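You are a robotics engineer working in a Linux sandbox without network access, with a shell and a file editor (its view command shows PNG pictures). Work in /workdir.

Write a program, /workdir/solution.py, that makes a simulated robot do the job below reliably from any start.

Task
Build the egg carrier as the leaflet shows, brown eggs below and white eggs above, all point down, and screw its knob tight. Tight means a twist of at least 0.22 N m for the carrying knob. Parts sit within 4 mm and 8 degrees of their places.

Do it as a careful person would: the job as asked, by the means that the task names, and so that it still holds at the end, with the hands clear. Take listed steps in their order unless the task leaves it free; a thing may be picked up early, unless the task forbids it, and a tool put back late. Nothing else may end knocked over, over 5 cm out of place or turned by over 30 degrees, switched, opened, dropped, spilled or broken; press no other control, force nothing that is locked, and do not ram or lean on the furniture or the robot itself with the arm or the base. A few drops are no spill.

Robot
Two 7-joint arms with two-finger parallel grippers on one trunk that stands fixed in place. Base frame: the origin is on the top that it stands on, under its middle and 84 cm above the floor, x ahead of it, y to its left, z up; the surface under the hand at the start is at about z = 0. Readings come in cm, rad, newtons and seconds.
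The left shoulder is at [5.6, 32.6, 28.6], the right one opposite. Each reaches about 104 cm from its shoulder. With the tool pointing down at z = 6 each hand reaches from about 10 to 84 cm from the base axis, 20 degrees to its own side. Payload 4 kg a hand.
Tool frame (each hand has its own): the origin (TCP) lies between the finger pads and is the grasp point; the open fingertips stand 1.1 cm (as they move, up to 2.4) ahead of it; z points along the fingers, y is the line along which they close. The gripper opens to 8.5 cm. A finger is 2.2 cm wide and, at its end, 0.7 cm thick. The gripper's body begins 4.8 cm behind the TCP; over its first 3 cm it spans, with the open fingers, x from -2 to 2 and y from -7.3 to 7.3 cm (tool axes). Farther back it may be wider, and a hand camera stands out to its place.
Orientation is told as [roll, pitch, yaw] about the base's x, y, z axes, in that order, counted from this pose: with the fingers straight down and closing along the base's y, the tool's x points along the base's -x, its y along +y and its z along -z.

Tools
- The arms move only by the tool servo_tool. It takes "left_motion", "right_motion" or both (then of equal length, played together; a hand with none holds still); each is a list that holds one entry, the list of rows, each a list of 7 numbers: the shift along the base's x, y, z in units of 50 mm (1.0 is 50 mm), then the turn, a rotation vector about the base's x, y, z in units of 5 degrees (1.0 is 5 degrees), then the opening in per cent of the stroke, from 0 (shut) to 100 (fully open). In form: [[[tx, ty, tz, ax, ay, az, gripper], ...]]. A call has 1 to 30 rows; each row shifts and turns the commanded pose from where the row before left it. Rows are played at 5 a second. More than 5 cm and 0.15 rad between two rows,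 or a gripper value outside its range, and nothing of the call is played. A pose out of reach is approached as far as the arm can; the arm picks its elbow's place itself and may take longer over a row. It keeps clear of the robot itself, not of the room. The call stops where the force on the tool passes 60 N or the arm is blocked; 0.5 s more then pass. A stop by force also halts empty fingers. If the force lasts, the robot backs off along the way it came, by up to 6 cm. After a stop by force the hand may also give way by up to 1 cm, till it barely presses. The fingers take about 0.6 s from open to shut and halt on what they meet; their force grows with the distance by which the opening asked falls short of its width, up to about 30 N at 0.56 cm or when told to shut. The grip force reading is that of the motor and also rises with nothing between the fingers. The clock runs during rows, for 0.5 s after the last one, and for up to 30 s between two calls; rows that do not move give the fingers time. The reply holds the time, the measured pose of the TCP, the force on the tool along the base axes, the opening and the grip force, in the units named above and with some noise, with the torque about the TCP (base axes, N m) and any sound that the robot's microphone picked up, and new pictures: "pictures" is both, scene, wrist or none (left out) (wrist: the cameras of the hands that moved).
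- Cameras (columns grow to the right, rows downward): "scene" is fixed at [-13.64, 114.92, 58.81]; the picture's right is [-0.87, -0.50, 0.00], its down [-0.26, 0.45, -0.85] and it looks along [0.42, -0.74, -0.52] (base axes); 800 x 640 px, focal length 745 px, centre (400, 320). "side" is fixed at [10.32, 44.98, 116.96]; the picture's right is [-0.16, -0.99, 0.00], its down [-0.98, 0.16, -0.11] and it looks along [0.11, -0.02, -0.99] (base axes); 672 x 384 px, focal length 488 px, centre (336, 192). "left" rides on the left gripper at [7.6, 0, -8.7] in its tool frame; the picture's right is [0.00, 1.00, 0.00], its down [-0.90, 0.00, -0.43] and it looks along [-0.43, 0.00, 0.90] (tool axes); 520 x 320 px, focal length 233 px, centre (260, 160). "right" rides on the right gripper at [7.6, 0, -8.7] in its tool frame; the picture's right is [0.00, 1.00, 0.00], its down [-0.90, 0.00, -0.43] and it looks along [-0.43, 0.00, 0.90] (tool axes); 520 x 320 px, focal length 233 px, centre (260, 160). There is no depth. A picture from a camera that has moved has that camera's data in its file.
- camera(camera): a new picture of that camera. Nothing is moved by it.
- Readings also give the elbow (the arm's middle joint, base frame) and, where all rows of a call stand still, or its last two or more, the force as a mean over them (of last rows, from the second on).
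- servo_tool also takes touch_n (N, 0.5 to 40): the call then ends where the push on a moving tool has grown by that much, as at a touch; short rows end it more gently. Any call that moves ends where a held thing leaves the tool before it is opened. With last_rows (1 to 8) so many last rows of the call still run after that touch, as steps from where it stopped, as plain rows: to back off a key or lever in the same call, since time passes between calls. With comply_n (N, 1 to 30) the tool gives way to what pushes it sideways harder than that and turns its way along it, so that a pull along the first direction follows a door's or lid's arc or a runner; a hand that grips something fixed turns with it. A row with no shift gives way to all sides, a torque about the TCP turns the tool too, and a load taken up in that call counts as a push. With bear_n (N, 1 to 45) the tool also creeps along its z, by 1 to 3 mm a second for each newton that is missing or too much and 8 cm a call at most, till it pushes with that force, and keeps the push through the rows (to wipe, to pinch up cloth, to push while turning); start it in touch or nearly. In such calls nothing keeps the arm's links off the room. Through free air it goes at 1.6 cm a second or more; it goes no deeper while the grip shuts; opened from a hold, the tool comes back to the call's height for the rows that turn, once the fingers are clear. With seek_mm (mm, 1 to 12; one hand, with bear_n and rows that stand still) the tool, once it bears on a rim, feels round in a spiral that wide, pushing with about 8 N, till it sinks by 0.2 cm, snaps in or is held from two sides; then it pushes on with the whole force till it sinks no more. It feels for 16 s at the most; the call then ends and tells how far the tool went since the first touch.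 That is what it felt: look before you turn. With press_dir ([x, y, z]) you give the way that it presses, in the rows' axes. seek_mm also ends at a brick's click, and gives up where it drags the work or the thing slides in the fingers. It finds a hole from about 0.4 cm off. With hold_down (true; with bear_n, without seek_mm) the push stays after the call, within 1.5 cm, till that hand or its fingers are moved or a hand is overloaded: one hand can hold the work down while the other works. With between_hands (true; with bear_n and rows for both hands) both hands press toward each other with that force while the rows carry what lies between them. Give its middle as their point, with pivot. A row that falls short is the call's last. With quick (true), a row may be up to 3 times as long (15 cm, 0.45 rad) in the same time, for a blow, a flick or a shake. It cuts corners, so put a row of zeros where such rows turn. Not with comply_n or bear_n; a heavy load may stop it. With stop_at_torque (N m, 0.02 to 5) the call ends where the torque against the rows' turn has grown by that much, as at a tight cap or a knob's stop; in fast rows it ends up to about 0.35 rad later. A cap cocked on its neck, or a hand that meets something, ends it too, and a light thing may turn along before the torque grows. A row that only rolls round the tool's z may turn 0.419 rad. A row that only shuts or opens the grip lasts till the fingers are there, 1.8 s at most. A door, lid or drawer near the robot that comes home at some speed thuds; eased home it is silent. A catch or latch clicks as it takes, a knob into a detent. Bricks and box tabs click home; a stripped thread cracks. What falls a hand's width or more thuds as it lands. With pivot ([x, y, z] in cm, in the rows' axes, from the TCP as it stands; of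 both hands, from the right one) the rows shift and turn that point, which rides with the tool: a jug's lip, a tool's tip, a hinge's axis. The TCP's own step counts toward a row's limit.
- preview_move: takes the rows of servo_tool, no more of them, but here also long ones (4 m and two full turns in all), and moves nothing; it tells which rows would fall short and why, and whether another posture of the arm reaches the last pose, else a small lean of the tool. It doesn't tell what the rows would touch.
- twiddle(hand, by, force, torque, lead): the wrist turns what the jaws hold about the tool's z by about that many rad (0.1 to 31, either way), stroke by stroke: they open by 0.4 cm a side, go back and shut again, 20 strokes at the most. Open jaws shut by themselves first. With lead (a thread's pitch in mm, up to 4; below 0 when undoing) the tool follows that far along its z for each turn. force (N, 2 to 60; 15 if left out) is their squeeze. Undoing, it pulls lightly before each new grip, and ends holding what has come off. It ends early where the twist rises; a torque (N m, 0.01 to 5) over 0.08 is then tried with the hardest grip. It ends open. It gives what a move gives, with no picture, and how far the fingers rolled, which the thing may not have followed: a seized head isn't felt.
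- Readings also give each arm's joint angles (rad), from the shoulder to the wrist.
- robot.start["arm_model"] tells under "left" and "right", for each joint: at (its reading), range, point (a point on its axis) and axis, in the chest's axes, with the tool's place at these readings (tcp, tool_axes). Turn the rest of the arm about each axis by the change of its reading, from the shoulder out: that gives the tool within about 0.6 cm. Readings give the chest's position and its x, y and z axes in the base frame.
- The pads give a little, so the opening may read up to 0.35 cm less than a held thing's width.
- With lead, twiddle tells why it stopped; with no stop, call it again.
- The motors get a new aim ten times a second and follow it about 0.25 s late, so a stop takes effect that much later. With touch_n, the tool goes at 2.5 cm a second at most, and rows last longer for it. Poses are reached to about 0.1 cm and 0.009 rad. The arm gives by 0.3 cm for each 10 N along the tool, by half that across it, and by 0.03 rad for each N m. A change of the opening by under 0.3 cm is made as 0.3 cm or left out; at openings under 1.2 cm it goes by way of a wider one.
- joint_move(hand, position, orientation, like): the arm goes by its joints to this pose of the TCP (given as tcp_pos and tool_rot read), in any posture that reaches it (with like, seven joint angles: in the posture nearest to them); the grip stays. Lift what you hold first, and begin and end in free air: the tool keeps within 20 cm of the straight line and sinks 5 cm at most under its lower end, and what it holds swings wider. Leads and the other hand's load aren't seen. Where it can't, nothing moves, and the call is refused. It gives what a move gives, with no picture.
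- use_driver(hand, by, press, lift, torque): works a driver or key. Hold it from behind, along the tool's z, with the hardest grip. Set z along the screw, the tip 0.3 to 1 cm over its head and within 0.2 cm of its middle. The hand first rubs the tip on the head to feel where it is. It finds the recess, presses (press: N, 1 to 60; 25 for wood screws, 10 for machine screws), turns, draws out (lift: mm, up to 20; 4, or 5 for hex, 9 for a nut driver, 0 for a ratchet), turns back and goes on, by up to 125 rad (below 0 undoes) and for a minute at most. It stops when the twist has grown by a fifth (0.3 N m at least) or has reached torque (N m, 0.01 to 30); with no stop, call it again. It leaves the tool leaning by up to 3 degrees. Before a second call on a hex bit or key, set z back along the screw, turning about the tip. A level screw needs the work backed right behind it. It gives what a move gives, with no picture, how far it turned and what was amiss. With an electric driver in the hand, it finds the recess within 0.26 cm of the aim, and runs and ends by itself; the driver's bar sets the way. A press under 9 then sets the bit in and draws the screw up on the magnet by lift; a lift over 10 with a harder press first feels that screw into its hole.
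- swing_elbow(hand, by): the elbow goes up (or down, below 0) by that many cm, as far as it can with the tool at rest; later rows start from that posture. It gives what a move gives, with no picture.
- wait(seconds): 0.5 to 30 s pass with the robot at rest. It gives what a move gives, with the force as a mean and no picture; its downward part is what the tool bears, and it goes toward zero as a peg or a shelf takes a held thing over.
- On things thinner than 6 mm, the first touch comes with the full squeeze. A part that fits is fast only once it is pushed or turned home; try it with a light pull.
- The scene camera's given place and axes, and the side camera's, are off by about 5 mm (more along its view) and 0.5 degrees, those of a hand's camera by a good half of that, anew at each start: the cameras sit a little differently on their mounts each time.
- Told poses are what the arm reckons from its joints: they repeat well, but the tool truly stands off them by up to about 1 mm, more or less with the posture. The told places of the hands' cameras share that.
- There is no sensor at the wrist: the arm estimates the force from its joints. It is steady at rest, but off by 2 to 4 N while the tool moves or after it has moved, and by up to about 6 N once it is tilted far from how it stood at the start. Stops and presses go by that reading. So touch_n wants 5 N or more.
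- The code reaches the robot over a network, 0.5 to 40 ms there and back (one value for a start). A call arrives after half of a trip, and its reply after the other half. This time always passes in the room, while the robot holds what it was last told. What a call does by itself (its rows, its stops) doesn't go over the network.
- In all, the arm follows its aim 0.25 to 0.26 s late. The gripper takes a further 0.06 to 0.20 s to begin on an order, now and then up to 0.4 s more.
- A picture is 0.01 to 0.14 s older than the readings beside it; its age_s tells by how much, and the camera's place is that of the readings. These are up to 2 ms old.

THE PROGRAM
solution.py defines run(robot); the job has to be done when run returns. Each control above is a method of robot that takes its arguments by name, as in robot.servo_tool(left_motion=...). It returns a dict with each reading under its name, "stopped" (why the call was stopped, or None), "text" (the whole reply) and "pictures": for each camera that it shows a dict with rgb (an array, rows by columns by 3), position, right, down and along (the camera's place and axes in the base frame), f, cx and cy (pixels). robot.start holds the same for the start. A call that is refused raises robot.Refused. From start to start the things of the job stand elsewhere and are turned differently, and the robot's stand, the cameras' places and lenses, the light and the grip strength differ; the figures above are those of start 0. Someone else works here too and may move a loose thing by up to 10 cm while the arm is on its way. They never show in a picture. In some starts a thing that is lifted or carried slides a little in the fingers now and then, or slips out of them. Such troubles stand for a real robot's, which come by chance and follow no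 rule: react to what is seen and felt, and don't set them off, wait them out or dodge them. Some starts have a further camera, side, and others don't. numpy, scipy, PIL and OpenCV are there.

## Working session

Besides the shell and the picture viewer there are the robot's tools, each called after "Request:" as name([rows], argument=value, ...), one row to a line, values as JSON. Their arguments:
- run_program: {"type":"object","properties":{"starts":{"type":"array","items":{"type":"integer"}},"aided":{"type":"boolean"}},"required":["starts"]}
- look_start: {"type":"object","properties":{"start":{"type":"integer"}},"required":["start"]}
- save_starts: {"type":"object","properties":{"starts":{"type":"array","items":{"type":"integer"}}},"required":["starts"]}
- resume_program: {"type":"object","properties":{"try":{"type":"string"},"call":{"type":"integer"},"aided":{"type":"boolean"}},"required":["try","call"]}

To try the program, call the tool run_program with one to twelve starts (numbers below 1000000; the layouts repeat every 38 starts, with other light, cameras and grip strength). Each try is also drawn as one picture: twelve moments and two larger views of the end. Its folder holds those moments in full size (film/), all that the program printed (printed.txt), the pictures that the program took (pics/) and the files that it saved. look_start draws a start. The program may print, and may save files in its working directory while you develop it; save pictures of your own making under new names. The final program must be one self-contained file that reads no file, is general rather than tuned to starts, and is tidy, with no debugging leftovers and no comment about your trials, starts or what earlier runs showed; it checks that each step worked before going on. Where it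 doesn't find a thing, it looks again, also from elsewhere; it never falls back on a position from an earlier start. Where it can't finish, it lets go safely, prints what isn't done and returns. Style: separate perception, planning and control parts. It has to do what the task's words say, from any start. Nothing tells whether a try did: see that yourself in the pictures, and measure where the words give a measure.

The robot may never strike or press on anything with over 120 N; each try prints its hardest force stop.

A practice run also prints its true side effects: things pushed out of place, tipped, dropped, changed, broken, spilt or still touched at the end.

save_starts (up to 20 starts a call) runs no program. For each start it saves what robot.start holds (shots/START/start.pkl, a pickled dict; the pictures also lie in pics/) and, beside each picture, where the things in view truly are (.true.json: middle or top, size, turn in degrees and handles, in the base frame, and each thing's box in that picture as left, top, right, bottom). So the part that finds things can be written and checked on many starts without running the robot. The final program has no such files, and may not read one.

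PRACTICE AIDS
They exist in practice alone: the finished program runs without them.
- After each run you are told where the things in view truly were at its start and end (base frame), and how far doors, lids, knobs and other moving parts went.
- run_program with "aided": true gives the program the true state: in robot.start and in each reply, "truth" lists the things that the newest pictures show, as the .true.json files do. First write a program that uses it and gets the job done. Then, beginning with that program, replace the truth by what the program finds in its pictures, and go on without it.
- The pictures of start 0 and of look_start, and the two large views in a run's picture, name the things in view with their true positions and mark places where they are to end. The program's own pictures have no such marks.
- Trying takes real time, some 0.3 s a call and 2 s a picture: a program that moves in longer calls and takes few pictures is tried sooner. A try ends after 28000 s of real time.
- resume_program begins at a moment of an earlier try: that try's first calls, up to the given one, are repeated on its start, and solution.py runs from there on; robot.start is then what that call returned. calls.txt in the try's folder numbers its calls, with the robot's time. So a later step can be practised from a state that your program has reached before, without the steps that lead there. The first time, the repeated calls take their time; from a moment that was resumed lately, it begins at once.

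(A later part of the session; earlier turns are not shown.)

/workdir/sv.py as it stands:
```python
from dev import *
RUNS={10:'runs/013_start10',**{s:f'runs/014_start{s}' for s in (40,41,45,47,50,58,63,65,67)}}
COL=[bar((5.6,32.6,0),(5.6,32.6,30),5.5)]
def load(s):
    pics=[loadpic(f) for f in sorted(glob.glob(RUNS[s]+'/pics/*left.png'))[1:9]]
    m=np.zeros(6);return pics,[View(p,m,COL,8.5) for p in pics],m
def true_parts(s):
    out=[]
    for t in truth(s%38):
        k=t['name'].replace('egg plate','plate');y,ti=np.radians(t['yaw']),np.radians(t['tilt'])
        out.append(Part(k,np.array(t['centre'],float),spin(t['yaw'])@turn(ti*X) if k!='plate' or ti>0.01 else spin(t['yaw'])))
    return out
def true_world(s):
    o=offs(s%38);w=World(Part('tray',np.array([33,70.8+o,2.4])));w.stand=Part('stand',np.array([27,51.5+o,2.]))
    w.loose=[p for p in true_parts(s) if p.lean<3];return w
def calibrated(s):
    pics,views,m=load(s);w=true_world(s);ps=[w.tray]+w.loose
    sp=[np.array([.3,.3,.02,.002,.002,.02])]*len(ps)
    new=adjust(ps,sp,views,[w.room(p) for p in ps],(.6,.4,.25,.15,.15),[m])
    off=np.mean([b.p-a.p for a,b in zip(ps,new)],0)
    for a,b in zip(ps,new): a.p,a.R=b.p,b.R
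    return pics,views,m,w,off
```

```bash
cd /workdir && cat src/e2_grasp.py src/f_arm.py exp/survey.py t4.py
```

```text
# =============================================================================
# Planning: grasps
# =============================================================================

RISE = 7.0              # the hand comes straight down from this far over a grasp
STEEPEST = 64.0         # the most that the tool leans from the vertical, in degrees


@dataclass
class Grips:
    """Ways to hold a part, in the part's frame: tool orientations R (t, 3, 3) and, for each of them,
    tool positions p (t, n, 3) with their costs (t, n).  The fingers then stand the width apart."""
    R: np.ndarray
    p: np.ndarray
    cost: np.ndarray
    width: float

    @staticmethod
    def of(held, width):
        """The one grip by which a part, given in the tool frame, is held."""
        return Grips(held.R.T[None], -(held.p @ held.R)[None, None], np.zeros((1, 1)), width)

    def only(self, allowed):
        return replace(self, cost=np.where(allowed, self.cost, np.inf))


@cache
def square_grips(kind):
    """Grips that close squarely across the part's axis; they differ in tilt and in where the pads lie."""
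    width, low, high = SHAPES[kind].grip
    holed, span = SHAPES[kind].hole_ring, 90 if kind.endswith("spacer") else 180
    tilt, phase = grid(np.arange(-60, 61, 7.5) if holed else np.arange(-span, span, 7.5), (0, 15, 30, 45) if holed else (0,))
    R = tool_axes(phase, tilt)
    if low == high:
        aside, height = grid((-0.45, -0.2, 0, 0.2, 0.45), (low, low + 0.25))
    else:
        aside, height = grid((-0.66, -0.33, 0, 0.33, 0.66), np.arange(high + 0.1, max(low, -0.2), -0.33))
    middle = aside[:, None] * (spin(phase) @ X)[:, None] + height[:, None] * UP
    p = middle - (finger_tip(width) - 0.9) * R[:, None, :, 2]
    x, _, z = np.moveaxis((np.linspace(low, high, 24)[:, None] * UP - p[:, :, None]) @ R[:, None], -1, 0)
    inside = np.minimum(1.1 - np.abs(x), finger_tip(width) - z)
    hold = 2 * inside.max(-1) if low == high else (high - low) * (inside > 0.05).mean(-1)
    return Grips(R, p, np.where(hold > 0.95, 1.5 / np.maximum(hold, 0.95), np.inf), width)


def skew_grips(kind, skew):
    """Grips on an egg that close askew to its axis by so many degrees: enough to get it out of a corner."""
    shape, (side, tilt) = SHAPES[kind], grid((-1, 1), np.arange(-180, 180, 15))
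    width = 2 * np.hypot(shape.radius * np.cos(np.radians(skew)), shape.half_height * np.sin(np.radians(skew)))
    R = turn(np.radians(skew * side)[:, None] * X) @ tool_axes(0 * tilt, tilt)
    p = 0.15 * UP - (finger_tip(width) - 1.2) * R[:, None, :, 2]
    return Grips(R, p, np.full(p.shape[:2], 1.5 + skew / 90), width)


def twins(part):
    """The orientations in which a part looks the same as in its own."""
    if part.shape.hole_ring:
        return part.R @ spin(np.arange(0, 360, 60))
    level = spin(np.degrees(np.arctan2(part.axis[1], part.axis[0]))) @ turn(np.radians(part.lean) * Y)
    turns = (level if part.lean > 15 else upright_to(part.axis)) @ spin(np.arange(0, 360, 15))
    return np.vstack([turns, turns @ upright_to(-UP)]) if part.is_spacer else turns


@dataclass
class Grasp:
    """A tool pose at a part, with the posture from which the hand comes down to it, so far above."""
    p: np.ndarray
    R: np.ndarray
    q: np.ndarray
    rise: float
    width: float
    opening: float


class Reach:
    """What it costs an arm to hold a part in one pose, for each grip and each twin of the pose.
    The space includes the part, so the open hand has to clear it on its way down and up."""

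    def __init__(self, space, now, part, grips, play, rise):
        self.chain, self.width, self.opening, self.rise = space.chain, grips.width, grips.width + play, rise
        frames = twins(part)
        self.R = frames @ grips.R[:, None]
        self.p = part.p + np.einsum("sij,tnj->tnsi", frames, grips.p)
        lean = angle(self.R[..., 2], -UP)
        self.costs = grips.cost[..., None] + np.where(lean < STEEPEST, (lean / 70) ** 2, np.inf)[:, None]
        self.q = np.zeros((*lean.shape, 7))
        self._rate_hand(space)
        self._rate_arm(space, now)

    def _rate_hand(self, space):
        pads = finger_pads(self.opening) + (0, 0, finger_tip(self.width) - finger_tip(self.opening), 0)
        body = hand_balls(self.opening)
        for balls, least, ample, lifts in ((pads, 0.1, 0.6, (0, 0.45, 1.3, 2.6)), (body[:44], 0.12, 1.0, (0, 1.5, 4)),
                                           (body[44:], 0.5, 2.0, (0, 3.5, self.rise))):
            gap = np.full(self.costs.shape, ample)
            for lift in lifts:
                t, n, s = index = np.nonzero(np.isfinite(self.costs) & (gap > least))
                gap[index] = np.minimum(gap[index], space.hand_gap(self.p[index] + lift * UP, self.R[t, s], balls, ample))
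            self.costs += np.where(gap > least, 0.6 * ample / np.maximum(gap, least) - 0.6, np.inf)

    def _rate_arm(self, space, now):
        t, s = np.nonzero(np.isfinite(self.costs).any(1))
        p, R = self.p[t, self.costs[t, :, s].argmin(1), s], self.R[t, s]
        index, q = self.chain.postures(p + self.rise * UP, R, swivels=(-75, -50, -25, 0, 25, 50, 75), slack=0.1)
        best = np.full(self.q.shape[:2], np.inf)
        if len(q):
            _, gap, slack = space.follow(q, [(p[index] + share * self.rise * UP, R[index]) for share in (0.5, 0.0)])
            cost = (0.3 * joint_distance(q, now) + 0.5 * awkwardness(self.chain, q) + 1.5 / np.maximum(gap, 0.1) - 0.5
                    + 8 * np.maximum(0.25 - slack, 0) + np.where((gap > 0.6) & (slack > 0.08), 0, np.inf))
            order = np.argsort(-cost)
            best[t[index[order]], s[index[order]]] = cost[order]
            self.q[t[index[order]], s[index[order]]] = q[order]
        self.costs += best[:, None]

    @property
    def cost(self):
        """The cost of each grip."""
        return self.costs.min(2)

    def grasps(self, extra=0.0, count=4):
        """The cheapest grasps, each with another orientation; extra is a further cost for each grip."""
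        costs = self.costs + np.asarray(extra)[..., None]
        for t, s in np.transpose(np.unravel_index(np.argsort(costs.min(1), axis=None)[:count], self.q.shape[:2])):
            n = np.argmin(costs[t, :, s])
            if np.isfinite(costs[t, n, s]):
                p, R = self.p[t, n, s], self.R[t, s]
                (q,), _ = self.chain.track(self.q[t, s][None], p + self.rise * UP, R)
                yield Grasp(p, R, q, self.rise, self.width, self.opening)


class Planner:
    """Plans how an arm, now in a given posture, gets a part to a goal: at once, or by way of
    stages where it sets the part down to take it anew.  fixtures are the solids beyond the world's."""

    GOOD_ENOUGH, STAGE_COST = 7.5, 2.0

    def __init__(self, world, chain, now, fixtures, part):
        self.world, self.chain, self.now, self.part = world, chain, now, part
        self.solids = world.solids([part]) + fixtures

    def reach(self, pose, grips, placing):
        space = Space(self.chain, self.solids + pose.solids())
        play = (0.55 if placing else 0.9) if pose.is_egg else (0.8 if placing else 1.3)
        rise = RISE
        if self.world.on_post(pose):
            rise = self.world.post_top + 1.5 - (pose.p[2] - pose.shape.half_height)
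            if placing and pose.kind == "knob" and grips.cost.size > 1:
                grips = grips.only((angle(grips.R[:, :, 2], -UP) < 1)[:, None] & (length(grips.p[..., :2]) < 0.01))
        return Reach(space, self.now, pose, grips, play, rise)

    def transfer(self, goal):
        """The grasps to try on the part, and the pose to which it then goes; no grasps if there is no way."""
        grips = square_grips(goal.kind)
        final = self.reach(goal, grips, True).cost
        start = self.reach(self.part, grips.only(np.isfinite(final)), False)
        options = [((start.cost + final).min(), start, final, goal)]
        if options[0][0] > self.GOOD_ENOUGH:
            stages = self.stages()
            costs = np.array([self.reach(stage, grips, False).cost for stage in stages])
            onward = (costs + final).min((1, 2)) + self.STAGE_COST
            onward = np.minimum(onward, ((costs[:, None] + costs).min((2, 3)) + onward).min(1) + self.STAGE_COST)
            for skew in (0, 22, 45, 68, 90) if goal.is_egg else (0,):
                held = skew_grips(goal.kind, skew) if skew else grips
                start = self.reach(self.part, held, False)
                if start.cost.min() + onward.min() + 1.5 < min(option[0] for option in options):
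                    for stage, cost, rest in zip(stages, costs, onward):
                        cost = self.reach(stage, held.only(np.isfinite(start.cost)), True).cost if skew else cost
                        options.append(((start.cost + cost).min() + rest, start, cost, stage))
        log('  options', sorted(round(o[0], 1) for o in options)[:4])  # DEV
        total, start, extra, target = min(options, key=lambda option: option[0])
        return list(start.grasps(extra)) if np.isfinite(total) else [], target

    def stages(self):
        """Poses in which the part can be set down: on the freest stretch of the mat, or in the tray."""
        world, kind = self.world, self.part.kind
        spots = world.spots(1.5)
        spots = spots[world.floor(spots) == MAT_TOP]
        edge = np.min(world.kitchen.mat.half[:2] - np.abs(spots - world.kitchen.mat.p)[:, :2], 1)
        things = Obstacles([solid for solid in self.solids if solid.p[2] + solid.half[2] > MAT_TOP + 0.1])
        free = np.minimum(things.clearance(spots[:, None] + UP, np.zeros(1), 12.0), edge + 2) - self.part.shape.radius
        far = length((spots - self.chain.base)[:, :2])
        spot = spots[np.argmax(np.minimum(free, 6) - 0.08 * np.abs(far - 45) - 0.02 * length(spots - world.stand.p))]
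        turns = [] if self.part.is_egg else [self.part.R if self.part.lean < 3 else np.eye(3)]
        if not self.part.shape.hole_ring:
            turns += list(spin(np.arange(0, 180 if self.part.is_spacer else 360, 60)) @ upright_to(X))
        poses = [Part(kind, spot + Part(kind, spot, R).drop() * UP, R) for R in turns]
        if self.part.is_egg:
            seats = world.tray.holes() + EGG_SEAT * UP
            others = np.array([part.p for part in world.parts() if part is not self.part and part is not world.tray])
            apart = np.sort(length(seats[:, None] - others), 1)
            order = np.argsort(-np.minimum(apart[:, :3], 9).sum(1))
            poses += [Part(kind, seats[k]) for k in order if apart[k, 0] > 4.5][:3]
        return poses

    def hole_order(self, plate):
        """The plate's holes in opposite pairs, which keep it level; those hardest to reach come first,
        while they have no neighbours."""
        eggs = [Part(self.part.kind, hole + EGG_SEAT * UP) for hole in plate.holes()]
        bare, costs = self.solids, []
        for egg in eggs:
            self.solids = bare + [solid for other in eggs if other is not egg for solid in other.solids()]
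            costs.append(self.reach(egg, square_grips(egg.kind), True).cost.min())
        self.solids = bare
        pairs = sorted(range(3), key=lambda k: -max(costs[k], costs[k + 3]))
        return [k for pair in pairs for k in (pair, pair + 3)]
# =============================================================================
# Control
# =============================================================================

class Arm:
    """One arm: its readings and its moves.  aim is the commanded pose of the tool, and held the
    part in the fingers, in the tool frame."""

    def __init__(self, robot, side):
        self.robot, self.side = robot, side
        self.chain = Chain(robot.start["arm_model"][side], np.array(robot.start["chest position"]))
        self.mount, self.held = np.zeros(6), None
        self._note(robot.start)
        self.aim, self.asked = (self.p, self.R), self.width

    def _note(self, reply):
        side = self.side
        self.q, self.p = np.array(reply[f"{side}_joint angles"]), np.array(reply[f"{side}_tcp_pos"])
        self.R = Rotation.from_euler("xyz", reply[f"{side}_tool_rot"]).as_matrix() @ TOOL_DOWN
        self.width, self.force = reply[f"{side}_gripper_width"], np.array(reply[f"{side}_force"])
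        self.stopped = reply.get("stopped")
        return reply

    def _arrive(self, reply, p, R):
        """Notes a move's reply and tells whether the tool got to the pose."""
        self._note(reply)
        there = not self.stopped and length(self.p - p) < 0.4 and length(turn_between(self.R, R)) < 0.04
        self.aim = (p, R) if there else (self.p, self.R)
        return there

    def body(self):
        """The balls of the hand and of what it holds."""
        balls = hand_body(self.width)
        return balls if self.held is None else np.vstack([balls, self.held.balls()])

    def solids(self):
        return arm_solids(self.chain, self.q)

    def picture(self):
        return self.robot.camera(camera=self.side)["pictures"][self.side]

    def play(self, poses, **options):
        """Moves the tool through the poses, one a row.  Tells whether it got to the last."""
        for first in range(0, len(poses), 30):
            rows, (p, R) = [], self.aim
            for next_p, next_R in poses[first:first + 30]:
                step = np.hstack([(next_p - p) / 5, np.degrees(turn_between(R, next_R)) / 5])
                rows.append([*step.tolist(), float(np.clip(100 * self.asked / 8.5, 0, 100))])
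                p, R = next_p, next_R
            if not self._arrive(self.robot.servo_tool(**{f"{self.side}_motion": [rows]}, **options), p, R):
                return False
        return True

    def line(self, p, R=None, step=2.0, **options):
        """Moves the tool straight to a pose, by at most step cm a row."""
        start, axes = self.aim
        twist = np.zeros(3) if R is None else turn_between(axes, R)
        rows = int(max(length(p - start) / step, length(twist) / 0.1)) + 1
        return self.play([(start + t * (p - start), turn(t * twist) @ axes)
                          for t in np.arange(1, rows + 1) / rows], **options)

    def shift(self, by, **options):
        return self.line(self.aim[0] + by, **options)

    def fingers(self, opening):
        self.asked = opening
        self.play([self.aim])

    def swing(self, q, halvings=2):
        """Goes to a posture by the joints.  Where the robot refuses that, goes there in parts."""
        (p,), (R,), _, _ = self.chain.frames(q)
        try:
            reply = self.robot.joint_move(hand=self.side, position=p.tolist(), like=q.tolist(),
                                          orientation=Rotation.from_matrix(R @ TOOL_DOWN).as_euler("xyz").tolist())
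        except self.robot.Refused:
            if halvings:
                return self.swing((self.q + q) / 2, halvings - 1) and self.swing(q, halvings - 1)
            way = np.linspace(self.q, q, 3 + int(np.abs(q - self.q) @ JOINT_SWEEP / 3 + np.abs(q - self.q).sum() / 0.12))
            return self.play(list(zip(*self.chain.frames(way[1:])[:2])))
        return self._arrive(reply, p, R)
class Job:
    def __init__(self, robot):
        self.robot = robot
        self.left, self.right = Arm(robot, "left"), Arm(robot, "right")
        self.scene_mount, self.views = np.zeros(6), []

    def space(self, arm, layer):
        other = self.right if arm is self.left else self.left
        low = box(self.world.kitchen.origin + (-35, -70, -5), self.world.kitchen.origin + (45, 33, layer))
        return Space(arm.chain, self.world.solids() + CAMERA_MAST + other.solids() + [low])

    def travel(self, arm, q, layer):
        way = route(self.space(arm, layer), arm.body(), arm.q, q)
        ok = way is not None and all(arm.swing(stop) for stop in way)
        0 and print('travel', way and len(way), ok, arm.p, arm.q.round(2), arm.stopped)
        return ok

    def look_at(self, targets, distance, layer):
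        arm = self.left
        room = Obstacles(self.world.solids() + column(arm.chain) + CAMERA_MAST)
        q = plan_look(self.space(arm, layer), arm.q, arm.body(), room, targets, distance, self.views)
        if q is not None and self.travel(arm, q, layer):
            self.views.append(View(arm.picture(), arm.mount, column(arm.chain), arm.width))
        else: print('no look')

    def go(self):
        view = View(self.robot.start["pictures"]["scene"], self.scene_mount, self.left.solids())
        self.world = World(find_tray(view))
        arm = self.right
        heading, = grid(np.arange(0, 360, 30))
        R = tool_axes(heading, 0 * heading)
        q = best_posture(self.space(arm, 20), arm.q, np.tile(arm.chain.shoulder + (16, -22, 10), (len(R), 1)), R, 0 * heading, arm.body())
        self.travel(arm, q, 20)
        spots = self.world.spots(4.0) + 2 * UP
        along = spots[:, 1] - self.world.tray.p[1]
        for middle in (-4, -26, -50, -72, -72, -50, -26, -4):
            self.look_at(spots[np.abs(along - middle) < 15], 33, 20)
        r=self.robot.camera(camera='scene');print(list(r),list(r['pictures']['scene']))


def run(robot):
    np.set_printoptions(precision=1, suppress=True)
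    Job(robot).go()
from sv import *
def go(s):
    t=time.time();pics,views,m=load(s)
    sc=View(loadpic(RUNS[s]+'/pics/000_scene.png'),np.zeros(6));tray=find_tray(sc)
    room=Obstacles(CAMERA_MAST)
    world=World(best_place('tray',views,room,patch(tray.p*(1,1,0)+MAT_TOP*UP,5.6,.7)))
    world.stand=best_place('stand',views,world.room(),patch(world.kitchen.origin+MAT_TOP*UP,7,.7))
    calibrate(world,views,FAR_REACHES);ts=[];D=[]
    for g in SEARCH_GROUPS:
        D+=detect(g,views,world);calibrate(world,views,(.4,.25,.15));ts.append(round(time.time()-t))
    T=true_parts(s)+[true_world(s).stand];o=[];E=[]
    for p in world.parts()[1:]:
        x=min(T,key=lambda x:length(x.p-p.p)+9*(x.kind!=p.kind));d=length(x.p-p.p);sp=support(p,views,world.room(p))
        if d<2: E.append(p.p-x.p)
        if d>2 or d>.25 or sp<.55 or x.lean>3 or p.lean>3: o.append(f'{p.kind[:5]}({p.p[0]:.0f},{p.p[1]:.0f},{p.lean:.0f}°) {sp:.2f}'+(f' err{p.p-x.p} true{x.lean:.0f}°' if d<2 else ''))
    print(s,ts,'mean',np.mean(E,0),'sd',np.std(E,0),'missing',[k for k in set(BILL) if world.missing(k)],'doubts',[(p.kind[:5],p.p.round(0),round(float(support(p,views,world.room())),2)) for p in D[:3]],'\n    ','; '.join(o))
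for s in [int(a) for a in sys.argv[1:]] or RUNS: go(s)
```

```bash
cd /workdir && cat exp/common.py exp/e5.py exp/fake.py dev.py sv.py tl.py tools_truth.py ed.py t11.py; ls runs; ls view | head -50
```

```text
np.set_printoptions(precision=3,suppress=True,linewidth=170)
def rpy(r): return Rotation.from_euler('xyz',r).as_matrix()@TOOL_DOWN
def to_rpy(R): return Rotation.from_matrix(R@TOOL_DOWN).as_euler('xyz')
class H:
    def __init__(s,robot,side):
        s.robot=robot;s.side=side;s.r=robot.start;s.grip=100.
        s.chain=Chain(ARM[side],np.array([0,0,28.6]));s.sync()
    def sync(s): s.p,s.R=s.pose()
    @property
    def q(s): return np.array(s.r[s.side+'_joint angles'])
    def pose(s): return np.array(s.r[s.side+'_tcp_pos']),rpy(s.r[s.side+'_tool_rot'])
    def say(s,tag):
        r=s.r;d=s.side;a,B=s.pose()
        print(f"{tag:10s} t={r['time_s']:.1f} p={a} err={a-s.p} {turn_between(s.R,B)} F={r[d+'_force']} T={r[d+'_torque']} w={r[d+'_gripper_width']} g={r[d+'_gripper_force']} stop={r['stopped']}")
        ex=[l for l in r['text'].split('\n') if not l.startswith(('left_','right_','time_s','chest')) and 'joints allow' not in l and l.strip()]
        if ex: print('      ',' | '.join(ex)[:420])
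    def jm(s,q):
        p,R,_,_=s.chain.frames(q);q0=s.q;t0=s.r['time_s'];p0=s.pose()[0]
        try:
            s.r=s.robot.joint_move(hand=s.side,position=p[0].tolist(),orientation=to_rpy(R[0]).tolist(),like=[float(x) for x in q])
            s.p,s.R=p[0],R[0];s.say('jm');print('     JM',round(s.r['time_s']-t0,1),(q-q0).round(2).tolist(),round(length(p[0]-p0),1),'dq',np.abs(s.q-q).max().round(2))
            return True
        except s.robot.Refused as e:
            print('REFUSED',e,q0,q);return False
    def rows(s,p,R,step=2.,tr=.1):
        dp=np.array(p,float)-s.p;w=turn_between(s.R,R)
        n=max(1,int(np.ceil(max(length(dp)/step,length(w)/tr))))
        s.p=np.array(p,float);s.R=R
        return [list(dp/5/n)+list(np.degrees(w)/5/n)+[s.grip] for _ in range(n)]
    def play(s,rows,tag='',**k):
        for i in range(0,len(rows),30):
            s.r=s.robot.servo_tool(**{s.side+'_motion':[[[float(x) for x in r] for r in rows[i:i+30]]]},**k)
            s.say(tag)
            if s.r['stopped']: s.sync();break
        return s.r
    def go(s,p,R=None,step=2.,tr=.1,tag='go',**k):
        return s.play(s.rows(p,s.R if R is None else R,step,tr),tag,**k)
    def fingers(s,cm,n=2):
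        s.grip=float(np.clip(cm/8.5*100,0,100));s.play([[0]*6+[s.grip]]*n,'grip %.2f'%cm)
    def shot(s,name=None):
        name=name or s.side
        r=s.robot.camera(camera=name);s.truth=r.get('truth');return r['pictures'][name]
    def best(s,space,poses,balls,n=3):
        """poses: list of candidates, each a list of (p,R); returns (index,q at first pose)"""
        P=np.array([[w[0] for w in c] for c in poses]);R=np.array([[w[1] for w in c] for c in poses])
        hg=np.min([space.hand_gap(P[:,i],R[:,i],balls) for i in range(P.shape[1])],0)
        idx,q=s.chain.postures(P[:,0],R[:,0])
        _,gap,slack=space.follow(q,[(P[idx,i],R[idx,i]) for i in range(1,P.shape[1])])
        sc=np.minimum(hg[idx],1)*3+np.minimum(gap,2.5)+np.minimum(slack,.3)*10-.4*joint_distance(q,s.q)-100*((gap<.5)|(slack<.12))
        k=np.argmax(sc);print('best',idx[k],'hand',hg[idx[k]].round(2),'arm',gap[k].round(2),'slack',slack[k].round(2),q[k])
        return idx[k],q[k]
    def travel(s,space,q,balls):
        way=route(space,balls,s.q,q);print('route',len(way))
        for w in way:
            if not s.jm(w):
                a=s.q
                for t in (.33,.67,1): s.jm(a+(w-a)*t)
def show_truth(tr,names=None):
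    for t in tr or []:
        if names is None or any(n in t['name'] for n in names): print('   truth',t['name'],t['centre'],'yaw',t.get('yaw'),'tilt',t.get('tilt'))
def grip_poses(part,tilt,headings,h,depth,dx,width):
    """tool poses (world) for a part; pad point (dx,0,tip-depth) on part point (0,0,h)"""
    R=part.R@tool_axes(np.asarray(headings,float),np.full(len(headings),float(tilt)))
    return part.at([0,0,h])-R@np.array([dx,0,finger_tip(width)-depth]),R
class W:
    def __init__(s,robot,origin=(27,51.5)):
        s.K=Kitchen(origin);s.parts=[];s.L=H(robot,'left');s.R=H(robot,'right')
        s.stand=Part('stand',np.array([*origin,2.]));s.tray=Part('tray',np.array([33,origin[1]+19.3,2.4]))
    def space(s,h,skip=()):
        o=s.R if h is s.L else s.L
        return Space(h.chain,s.K.solids()+CAMERA_MAST+arm_solids(o.chain,o.q)+[x for p in s.parts+[s.stand,s.tray] if p not in skip for x in p.solids()])
    def pick(s,h,part,tilt,hh,depth,dx,width,extra,close,headings=np.arange(0,360,15),up=7):
        P,R=grip_poses(part,tilt,headings,hh,depth,dx,width)
        k,q=h.best(s.space(h,[part]),[[(p+z*UP,r) for z in (up,up/2,1,0)] for p,r in zip(P,R)],hand_body(width+extra))
        print('heading',headings[k])
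        h.travel(s.space(h),q,hand_body(8.5));h.shot()
        h.fingers(width+extra,1);h.go(P[k]+1*UP,R[k]);h.go(P[k],R[k],step=.5)
        h.shot('scene');mine=[t for t in (h.truth or []) if part.kind.split()[-1] in t['name']]
        if mine and part.kind not in ('knob','lid') and min(length(np.array(t['centre'])-part.p) for t in mine)>.5:
            t=min(mine,key=lambda t:length(np.array(t['centre'])-part.p)+100*any(length(np.array(t['centre'])-o.p)<.5 for o in s.parts));print('MOVED',t)
            h.go(P[k]+up*UP);part.p=np.array(t['centre'])
            return s.pick(h,part,tilt,hh,depth,dx,width,extra,close,headings,up)
        for c in close: h.fingers(c,2)
        h.shot();s.G=part.seen_from(P[k],R[k]);s.parts.remove(part);s.width=width
        h.go(P[k]+up*UP,step=1.5);h.shot()
    def bring(s,h,target,ups,headings,extra=.6):
        G=s.G
        R=target.R@spin(np.asarray(headings,float))@G.R.T;P=target.p-R@G.p
        k,q=h.best(s.space(h),[[(p+z*UP,r) for z in ups] for p,r in zip(P,R)],hand_body(s.width+extra))
        print('heading',headings[k])
        h.travel(s.space(h),q,np.vstack([hand_body(s.width),G.balls()]));h.shot()
        return P[k],R[k]
def start0(robot):
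    w=W(robot)
    for x in (24,30,36,42):
        for y in (64.8,70.8,76.8):
            if (x,y) not in ((24,70.8),(36,70.8),(42,64.8)): w.parts.append(Part('brown egg' if x<33 else 'white egg',np.array([x,y,4.6])))
    mk=lambda k,*p:Part(k,np.array(p,float))
    w.parts+=[mk('white egg',46.4,51.1,4.2),mk('white egg',37.8,50.8,4.2),mk('brown egg',9.3,72.6,2.3)]
    w.n=dict(short=Part('short spacer',np.array([15.6,43.9,1.]),upright_to(unit([1,-.03,0]))),plate=Part('plate',np.array([38.5,16.5,2.5]),spin(-90)),plate2=Part('plate',np.array([26.5,-6.7,2.5]),spin(63)),
      long=mk('long spacer',36.3,58.5,3.5),long2=mk('long spacer',*LONG2,3.5),lid=Part('lid',np.array([*LID,2.5]),spin(-90)),knob=mk('knob',*KNOB,3.2))
    w.parts+=w.n.values()
    return w
LONG2=(27.27,22.62);LID=(31.87,37.24);KNOB=(23.7,13.06)
def thread(w,h,kind,z,R0=np.eye(3),headings=np.arange(0,360,15)):
    t=Part(kind,np.array([27,51.5,z]),R0);half=t.shape.height/2
    top=21+half-z
    P,R=w.bring(h,t,[top+2,top-2,top/2,top/4,0],headings)
    h.go(P+(top+.5)*UP,R,step=.7);h.shot()
    h.go(P+(top-1.)*UP,step=.25,touch_n=6,tag='enter')
    if h.r['stopped']:
        h.play([[0]*6+[h.grip]]*2,'seek',bear_n=8,seek_mm=4,press_dir=[0,0,-1]);h.sync();P=np.r_[h.p[:2],P[2]]
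    h.go(P+.6*UP,step=.8,tag='down',comply_n=3)
    h.go(h.p-1*UP,step=.15,touch_n=6,tag='seat');h.shot()
    h.fingers(w.width+.8)
    h.go(h.p+2*UP,step=1);h.go(P+(top+3)*UP);h.shot();h.shot('scene');show_truth(h.truth,['spacer','plate'])
    w.parts.append(t)
def eggs(w):
    L=w.L
    w.pick(L,w.n['long'],38,.6,0,.5,2.,1.2,[0],headings=np.arange(0,360,15))
    thread(w,L,'long spacer',4.7)
    w.pick(L,w.n['plate'],38,-.2,0,.5,2.2,1.5,[0],headings=np.arange(0,360,15))
    thread(w,L,'plate',7.9,spin(-90),np.arange(0,360,60))
    plate=w.parts[-1]
    for egg,hole,lean,dz in ((w.parts[2],3,0,-.6),(w.parts[0],2,8,0),(w.parts[2+1],1,20,0),(w.parts[1],4,12,.4)):
        print('egg',egg.p,'lean',lean)
        w.pick(L,egg,10,.3,.9,0,4.28,.9,[3.9])
        t=Part(egg.kind,plate.holes()[hole]+1.2*UP,turn(np.radians(lean)*np.cross(UP,unit((plate.holes()[hole]-plate.p)*[1,1,0]))));print('to',t.p)
        P,R=w.bring(L,t,[7,3,1,0],np.arange(0,360,15))
        L.go(P+.8*UP,R,step=1.)
        L.go(P+dz*UP,step=.1,touch_n=5,tag='seat');L.shot();show_truth([x for x in L.truth or [] if x['centre'][2]>6])
        L.fingers(5.);L.go(P+7*UP);L.shot();show_truth([x for x in L.truth or [] if x['centre'][2]>6])
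        w.parts.append(t)
def knob(w):
    L=w.L
    w.pick(L,w.n['knob'],0,.6,.7,0,3.55,1.5,[0],headings=np.arange(0,360,15))
    t=Part('knob',np.array([27,51.5,22.8]))
    P,R=w.bring(L,t,[3,0,-1.4],np.arange(0,360,15))
    L.go(P+.5*UP,R,step=.7);L.shot();L.shot('scene')
    L.go(P-2*UP,step=.15,touch_n=6,tag='enter');L.shot();L.shot('scene')
    if abs(w.L.robot.start['left_tcp_pos'][1]-77.77)>.02:
        for n in range(5):
            L.play([[0,0,0,0,0,-4.5,0]]*6,'roll',bear_n=5,stop_at_torque=.3);L.sync();L.shot()
            L.fingers(4.5);L.play([[0,0,0,0,0,4.5,L.grip]]*6,'back');L.sync();L.fingers(0)
        L.go(L.p+.5*UP,step=.1,touch_n=8,tag='pull');L.shot('scene')
        return
    for by in (6.28,6.28,12.5,31,31):
        L.r=L.robot.twiddle(hand='left',by=by,force=20,torque=.3,lead=1.25);L.sync();L.say('twiddle');print(L.r['text'][-600:]);L.shot();L.shot('scene')
    L.go(L.p+4*UP);L.shot()
def run(robot):
    w=start0(robot);L,Rr=w.L,w.R
    k,q=Rr.best(w.space(Rr),[[(np.array([28,-36,30.]),tool_axes(0,0))]*2],hand_body(8.5));Rr.travel(w.space(Rr),q,hand_body(8.5))
    if abs(robot.start['pictures']['scene']['position'][0]+13.64)<.02: eggs(w)
    else: knob(w)
import sys,os; sys.path.insert(0,'/workdir'); os.chdir('/workdir')
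from tools_truth import start
import importlib, numpy as np, time
from scipy.spatial.transform import Rotation
import solution as S
class Fake:
    class Refused(Exception): pass
    def __init__(s,n):
        s.t=0;s.start=start(n);s.r=dict(s.start,text='',stopped=None);s.ch={k:S.Chain(s.start['arm_model'][k],np.array([0,0,28.6])) for k in ('left','right')}
    def put(s,side,q):
        p,R,_,_=s.ch[side].frames(q);s.r=dict(s.r);s.r[side+'_joint angles']=list(q);s.r[side+'_tcp_pos']=list(p[0]);s.r[side+'_tool_rot']=list(Rotation.from_matrix(R[0]@S.TOOL_DOWN).as_euler('xyz'));return s.r
    def joint_move(s,hand,position,orientation,like):
        s.t+=1+2.3*np.abs(np.array(like)-s.r[hand+'_joint angles']).max();return s.put(hand,np.array(like))
    def servo_tool(s,left_motion=None,right_motion=None,**k):
        for side,m in (('left',left_motion),('right',right_motion)):
            if m:
                q=np.array([s.r[side+'_joint angles']]);p,R,_,_=s.ch[side].frames(q)
                for r in np.array(m[0]):
                    p=p+r[:3]*5;R=S.turn(np.radians(r[3:6]*5))@R;q,miss=s.ch[side].track(q,p,R)
                s.put(side,q[0])
        return s.r
    def camera(s,camera):
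        if camera=='scene': return dict(pictures=s.start['pictures'])
        p,R,_,_=s.ch[camera].frames(np.array(s.r[camera+'_joint angles']));A=R[0]@S.CAMERA_AXES
        return dict(pictures={camera:dict(s.start['pictures'][camera],position=p[0]+R[0]@S.CAMERA_AT,right=A[:,0],down=A[:,1],along=A[:,2])})
    def wait(s,**k): return s.r
    def twiddle(s,**k): return s.r
for n in sys.argv[1:]:
    t=time.time();f=Fake(int(n));S.run(f);print('start',n,'cpu',round(time.time()-t,1),'sim',round(f.t))
import os,sys,time,re
os.chdir('/workdir')
from tl import *
for _f in sorted(glob.glob('src/*.py')): exec(compile(open(_f).read(),_f,'exec'))
np.set_printoptions(precision=2,suppress=True,linewidth=170)
def draw(view,rgb,parts,room=None,s=1.0,mask=False):
    im=cv2.resize(rgb,None,fx=s,fy=s,interpolation=cv2.INTER_CUBIC).copy()
    if mask:
        m=cv2.resize(np.isfinite(view.depth).astype(np.uint8),None,fx=s,fy=s)>0;im[m]=(im[m]*.7+[70,0,70]).astype(np.uint8)
    for p in parts:
        r=room or Obstacles([x for o in parts if o is not p for x in o.solids()])
        t=view.trace(p,r);a=view.agreement(p.kind,t)
        for (u,v),x in zip((t.pixels+.5)*s,a): cv2.circle(im,(int(u),int(v)),1 if s>1.4 else 0,(0,255,0) if x>.5 else (255,0,0),-1)
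    return im
from dev import *
RUNS={10:'runs/013_start10',**{s:f'runs/014_start{s}' for s in (40,41,45,47,50,58,63,65,67)}}
COL=[bar((5.6,32.6,0),(5.6,32.6,30),5.5)]
def load(s):
    pics=[loadpic(f) for f in sorted(glob.glob(RUNS[s]+'/pics/*left.png'))[1:9]]
    m=np.zeros(6);return pics,[View(p,m,COL,8.5) for p in pics],m
def true_parts(s):
    out=[]
    for t in truth(s%38):
        k=t['name'].replace('egg plate','plate');y,ti=np.radians(t['yaw']),np.radians(t['tilt'])
        out.append(Part(k,np.array(t['centre'],float),spin(t['yaw'])@turn(ti*X) if k!='plate' or ti>0.01 else spin(t['yaw'])))
    return out
def true_world(s):
    o=offs(s%38);w=World(Part('tray',np.array([33,70.8+o,2.4])));w.stand=Part('stand',np.array([27,51.5+o,2.]))
    w.loose=[p for p in true_parts(s) if p.lean<3];return w
def calibrated(s):
    pics,views,m=load(s);w=true_world(s);ps=[w.tray]+w.loose
    sp=[np.array([.3,.3,.02,.002,.002,.02])]*len(ps)
    new=adjust(ps,sp,views,[w.room(p) for p in ps],(.6,.4,.25,.15,.15),[m])
    off=np.mean([b.p-a.p for a,b in zip(ps,new)],0)
    for a,b in zip(ps,new): a.p,a.R=b.p,b.R
    return pics,views,m,w,off
import json,glob,pickle,numpy as np,cv2
from PIL import Image
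from tools_truth import *
def loadpic(path):
    c=json.load(open(path.replace('.png','.json')))
    c={k:(np.array(v,float) if isinstance(v,list) else v) for k,v in c.items()}
    c['rgb']=np.array(Image.open(path).convert('RGB'))
    return c
def ray(c,u,v):
    d=c['along']+c['right']*(u-c['cx'])/c['f']+c['down']*(v-c['cy'])/c['f']
    return d/np.linalg.norm(d)
def onz(c,u,v,z):
    d=ray(c,u,v); return c['position']+d*(z-c['position'][2])/d[2]
def proj(c,P):
    P=np.asarray(P,float)-c['position']
    w=P@c['along']
    return np.stack([c['cx']+c['f']*(P@c['right'])/w,c['cy']+c['f']*(P@c['down'])/w],-1)
def tri(obs):
    A=np.zeros((3,3));b=np.zeros(3)
    for c,u,v in obs:
        d=ray(c,u,v);M=np.eye(3)-np.outer(d,d);A+=M;b+=M@c['position']
    return np.linalg.solve(A,b)
def topdown(c,z,x0,x1,y0,y1,s):
    xs=np.arange(x1,x0,-1/s);ys=np.arange(y1,y0,-1/s)
    X,Y=np.meshgrid(xs,ys,indexing='ij')
    uv=proj(c,np.stack([X,Y,X*0+z],-1)).astype(np.float32)-.5
    return cv2.remap(c['rgb'],uv[...,0],uv[...,1],cv2.INTER_LINEAR)
def sheet(ims,cols,path,scale=1):
    ims=[cv2.resize(i,None,fx=scale,fy=scale,interpolation=cv2.INTER_CUBIC if scale>1 else cv2.INTER_AREA) if scale!=1 else i for i in ims]
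    h=max(i.shape[0] for i in ims);w=max(i.shape[1] for i in ims)
    rows=(len(ims)+cols-1)//cols
    out=np.zeros((rows*h,cols*w,3),np.uint8)
    for k,i in enumerate(ims): out[k//cols*h:k//cols*h+i.shape[0],k%cols*w:k%cols*w+i.shape[1]]=i
    Image.fromarray(out).save(path)
def offs(s):
    return min(t['centre'][1] for t in truth(s) if abs(t['centre'][2]-4.6)<.1 and t['tilt']<3)-64.8
def roomcam(s,name):
    c=dict(start(s)['pictures'][name]);c['position']=c['position']-np.array([0,offs(s),0]);return c
import json,glob,pickle,numpy as np
def truth(s):
    th={}
    for f in sorted(glob.glob(f'shots/{s}/pics/*.true.json')):
        for t in json.load(open(f))['things']:
            th[(t['name'],tuple(t['centre']))]=t
    return list(th.values())
def start(s): return pickle.load(open(f'shots/{s}/start.pkl','rb'))
def sub(p,a,b):
    s=open(p).read();assert s.count(a)==1,(p,s.count(a),a);open(p,'w').write(s.replace(a,b))
def between(p,a,b,new):
    s=open(p).read();i=s.index(a);j=s.index(b,i) if b else len(s);open(p,'w').write(s[:i]+new+s[j:])
from sv import *
log=lambda *a:print(*a,end=' ')
st=start(0);CH={k:Chain(st['arm_model'][k],np.array([0,0,28.6])) for k in ('left','right')}
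now=np.array(st['left_joint angles'])
def lie(p,az,lean): return Part(p.kind,p.p,spin(az)@turn(np.radians(lean)*Y))
for s in map(int,sys.argv[1:]):
    w=true_world(s);T=truth(s);ps=true_parts(s)
    w.loose=[p if t['tilt']<3 else lie(p,0,t['tilt'] if p.kind!='plate' else 0) for p,t in zip(ps,T)]
    for i,(p,t) in enumerate(zip(list(w.loose),T)):
        if t['tilt']>3 and p.kind!='plate':
          for az in ((0,90,225) if p.is_egg else (0,)):
            w.loose[i]=q=lie(p,az,t['tilt']);t0=time.time()
            if p.is_egg: w.built=[Part('plate',w.stand.p*(1,1,0)+5.7*UP,spin(90))];goal=Part(p.kind,w.built[0].holes()[0]+1.2*UP)
            else: w.built=[];goal=Part(p.kind,w.stand.p*(1,1,0)+(3.6 if 'short' in p.kind else 8.9)*UP)
            print(s,p.kind[:5],p.p[:2],t['tilt'],az,end='')
            g,tg=Planner(w,CH['left'],now,CAMERA_MAST+column(CH['right']),q).transfer(goal)
            print('goal' if tg is goal else (tg.p.round(0).tolist(),round(tg.lean)),g and (round(g[0].width,1),round(angle(g[0].R[:,2],-UP))),f'{time.time()-t0:.0f}s',flush=True)
003_start0
004_start0
005_start0
006_start0
007_start0
008_start0
008_start4
008_start6
009_start0
009_start38
011_start38
011_start76
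013_start10
014_start39
014_start40
014_start41
014_start45
014_start47
014_start50
014_start58
014_start63
014_start65
014_start67
a.png
b.png
c.png
leaf0.png
sc0.png
sc12.png
sc16.png
sc20.png
sc24.png
sc28.png
sc32.png
sc36.png
sc4.png
sc8.png
td0.png
td10.png
td20.png
td30.png
```

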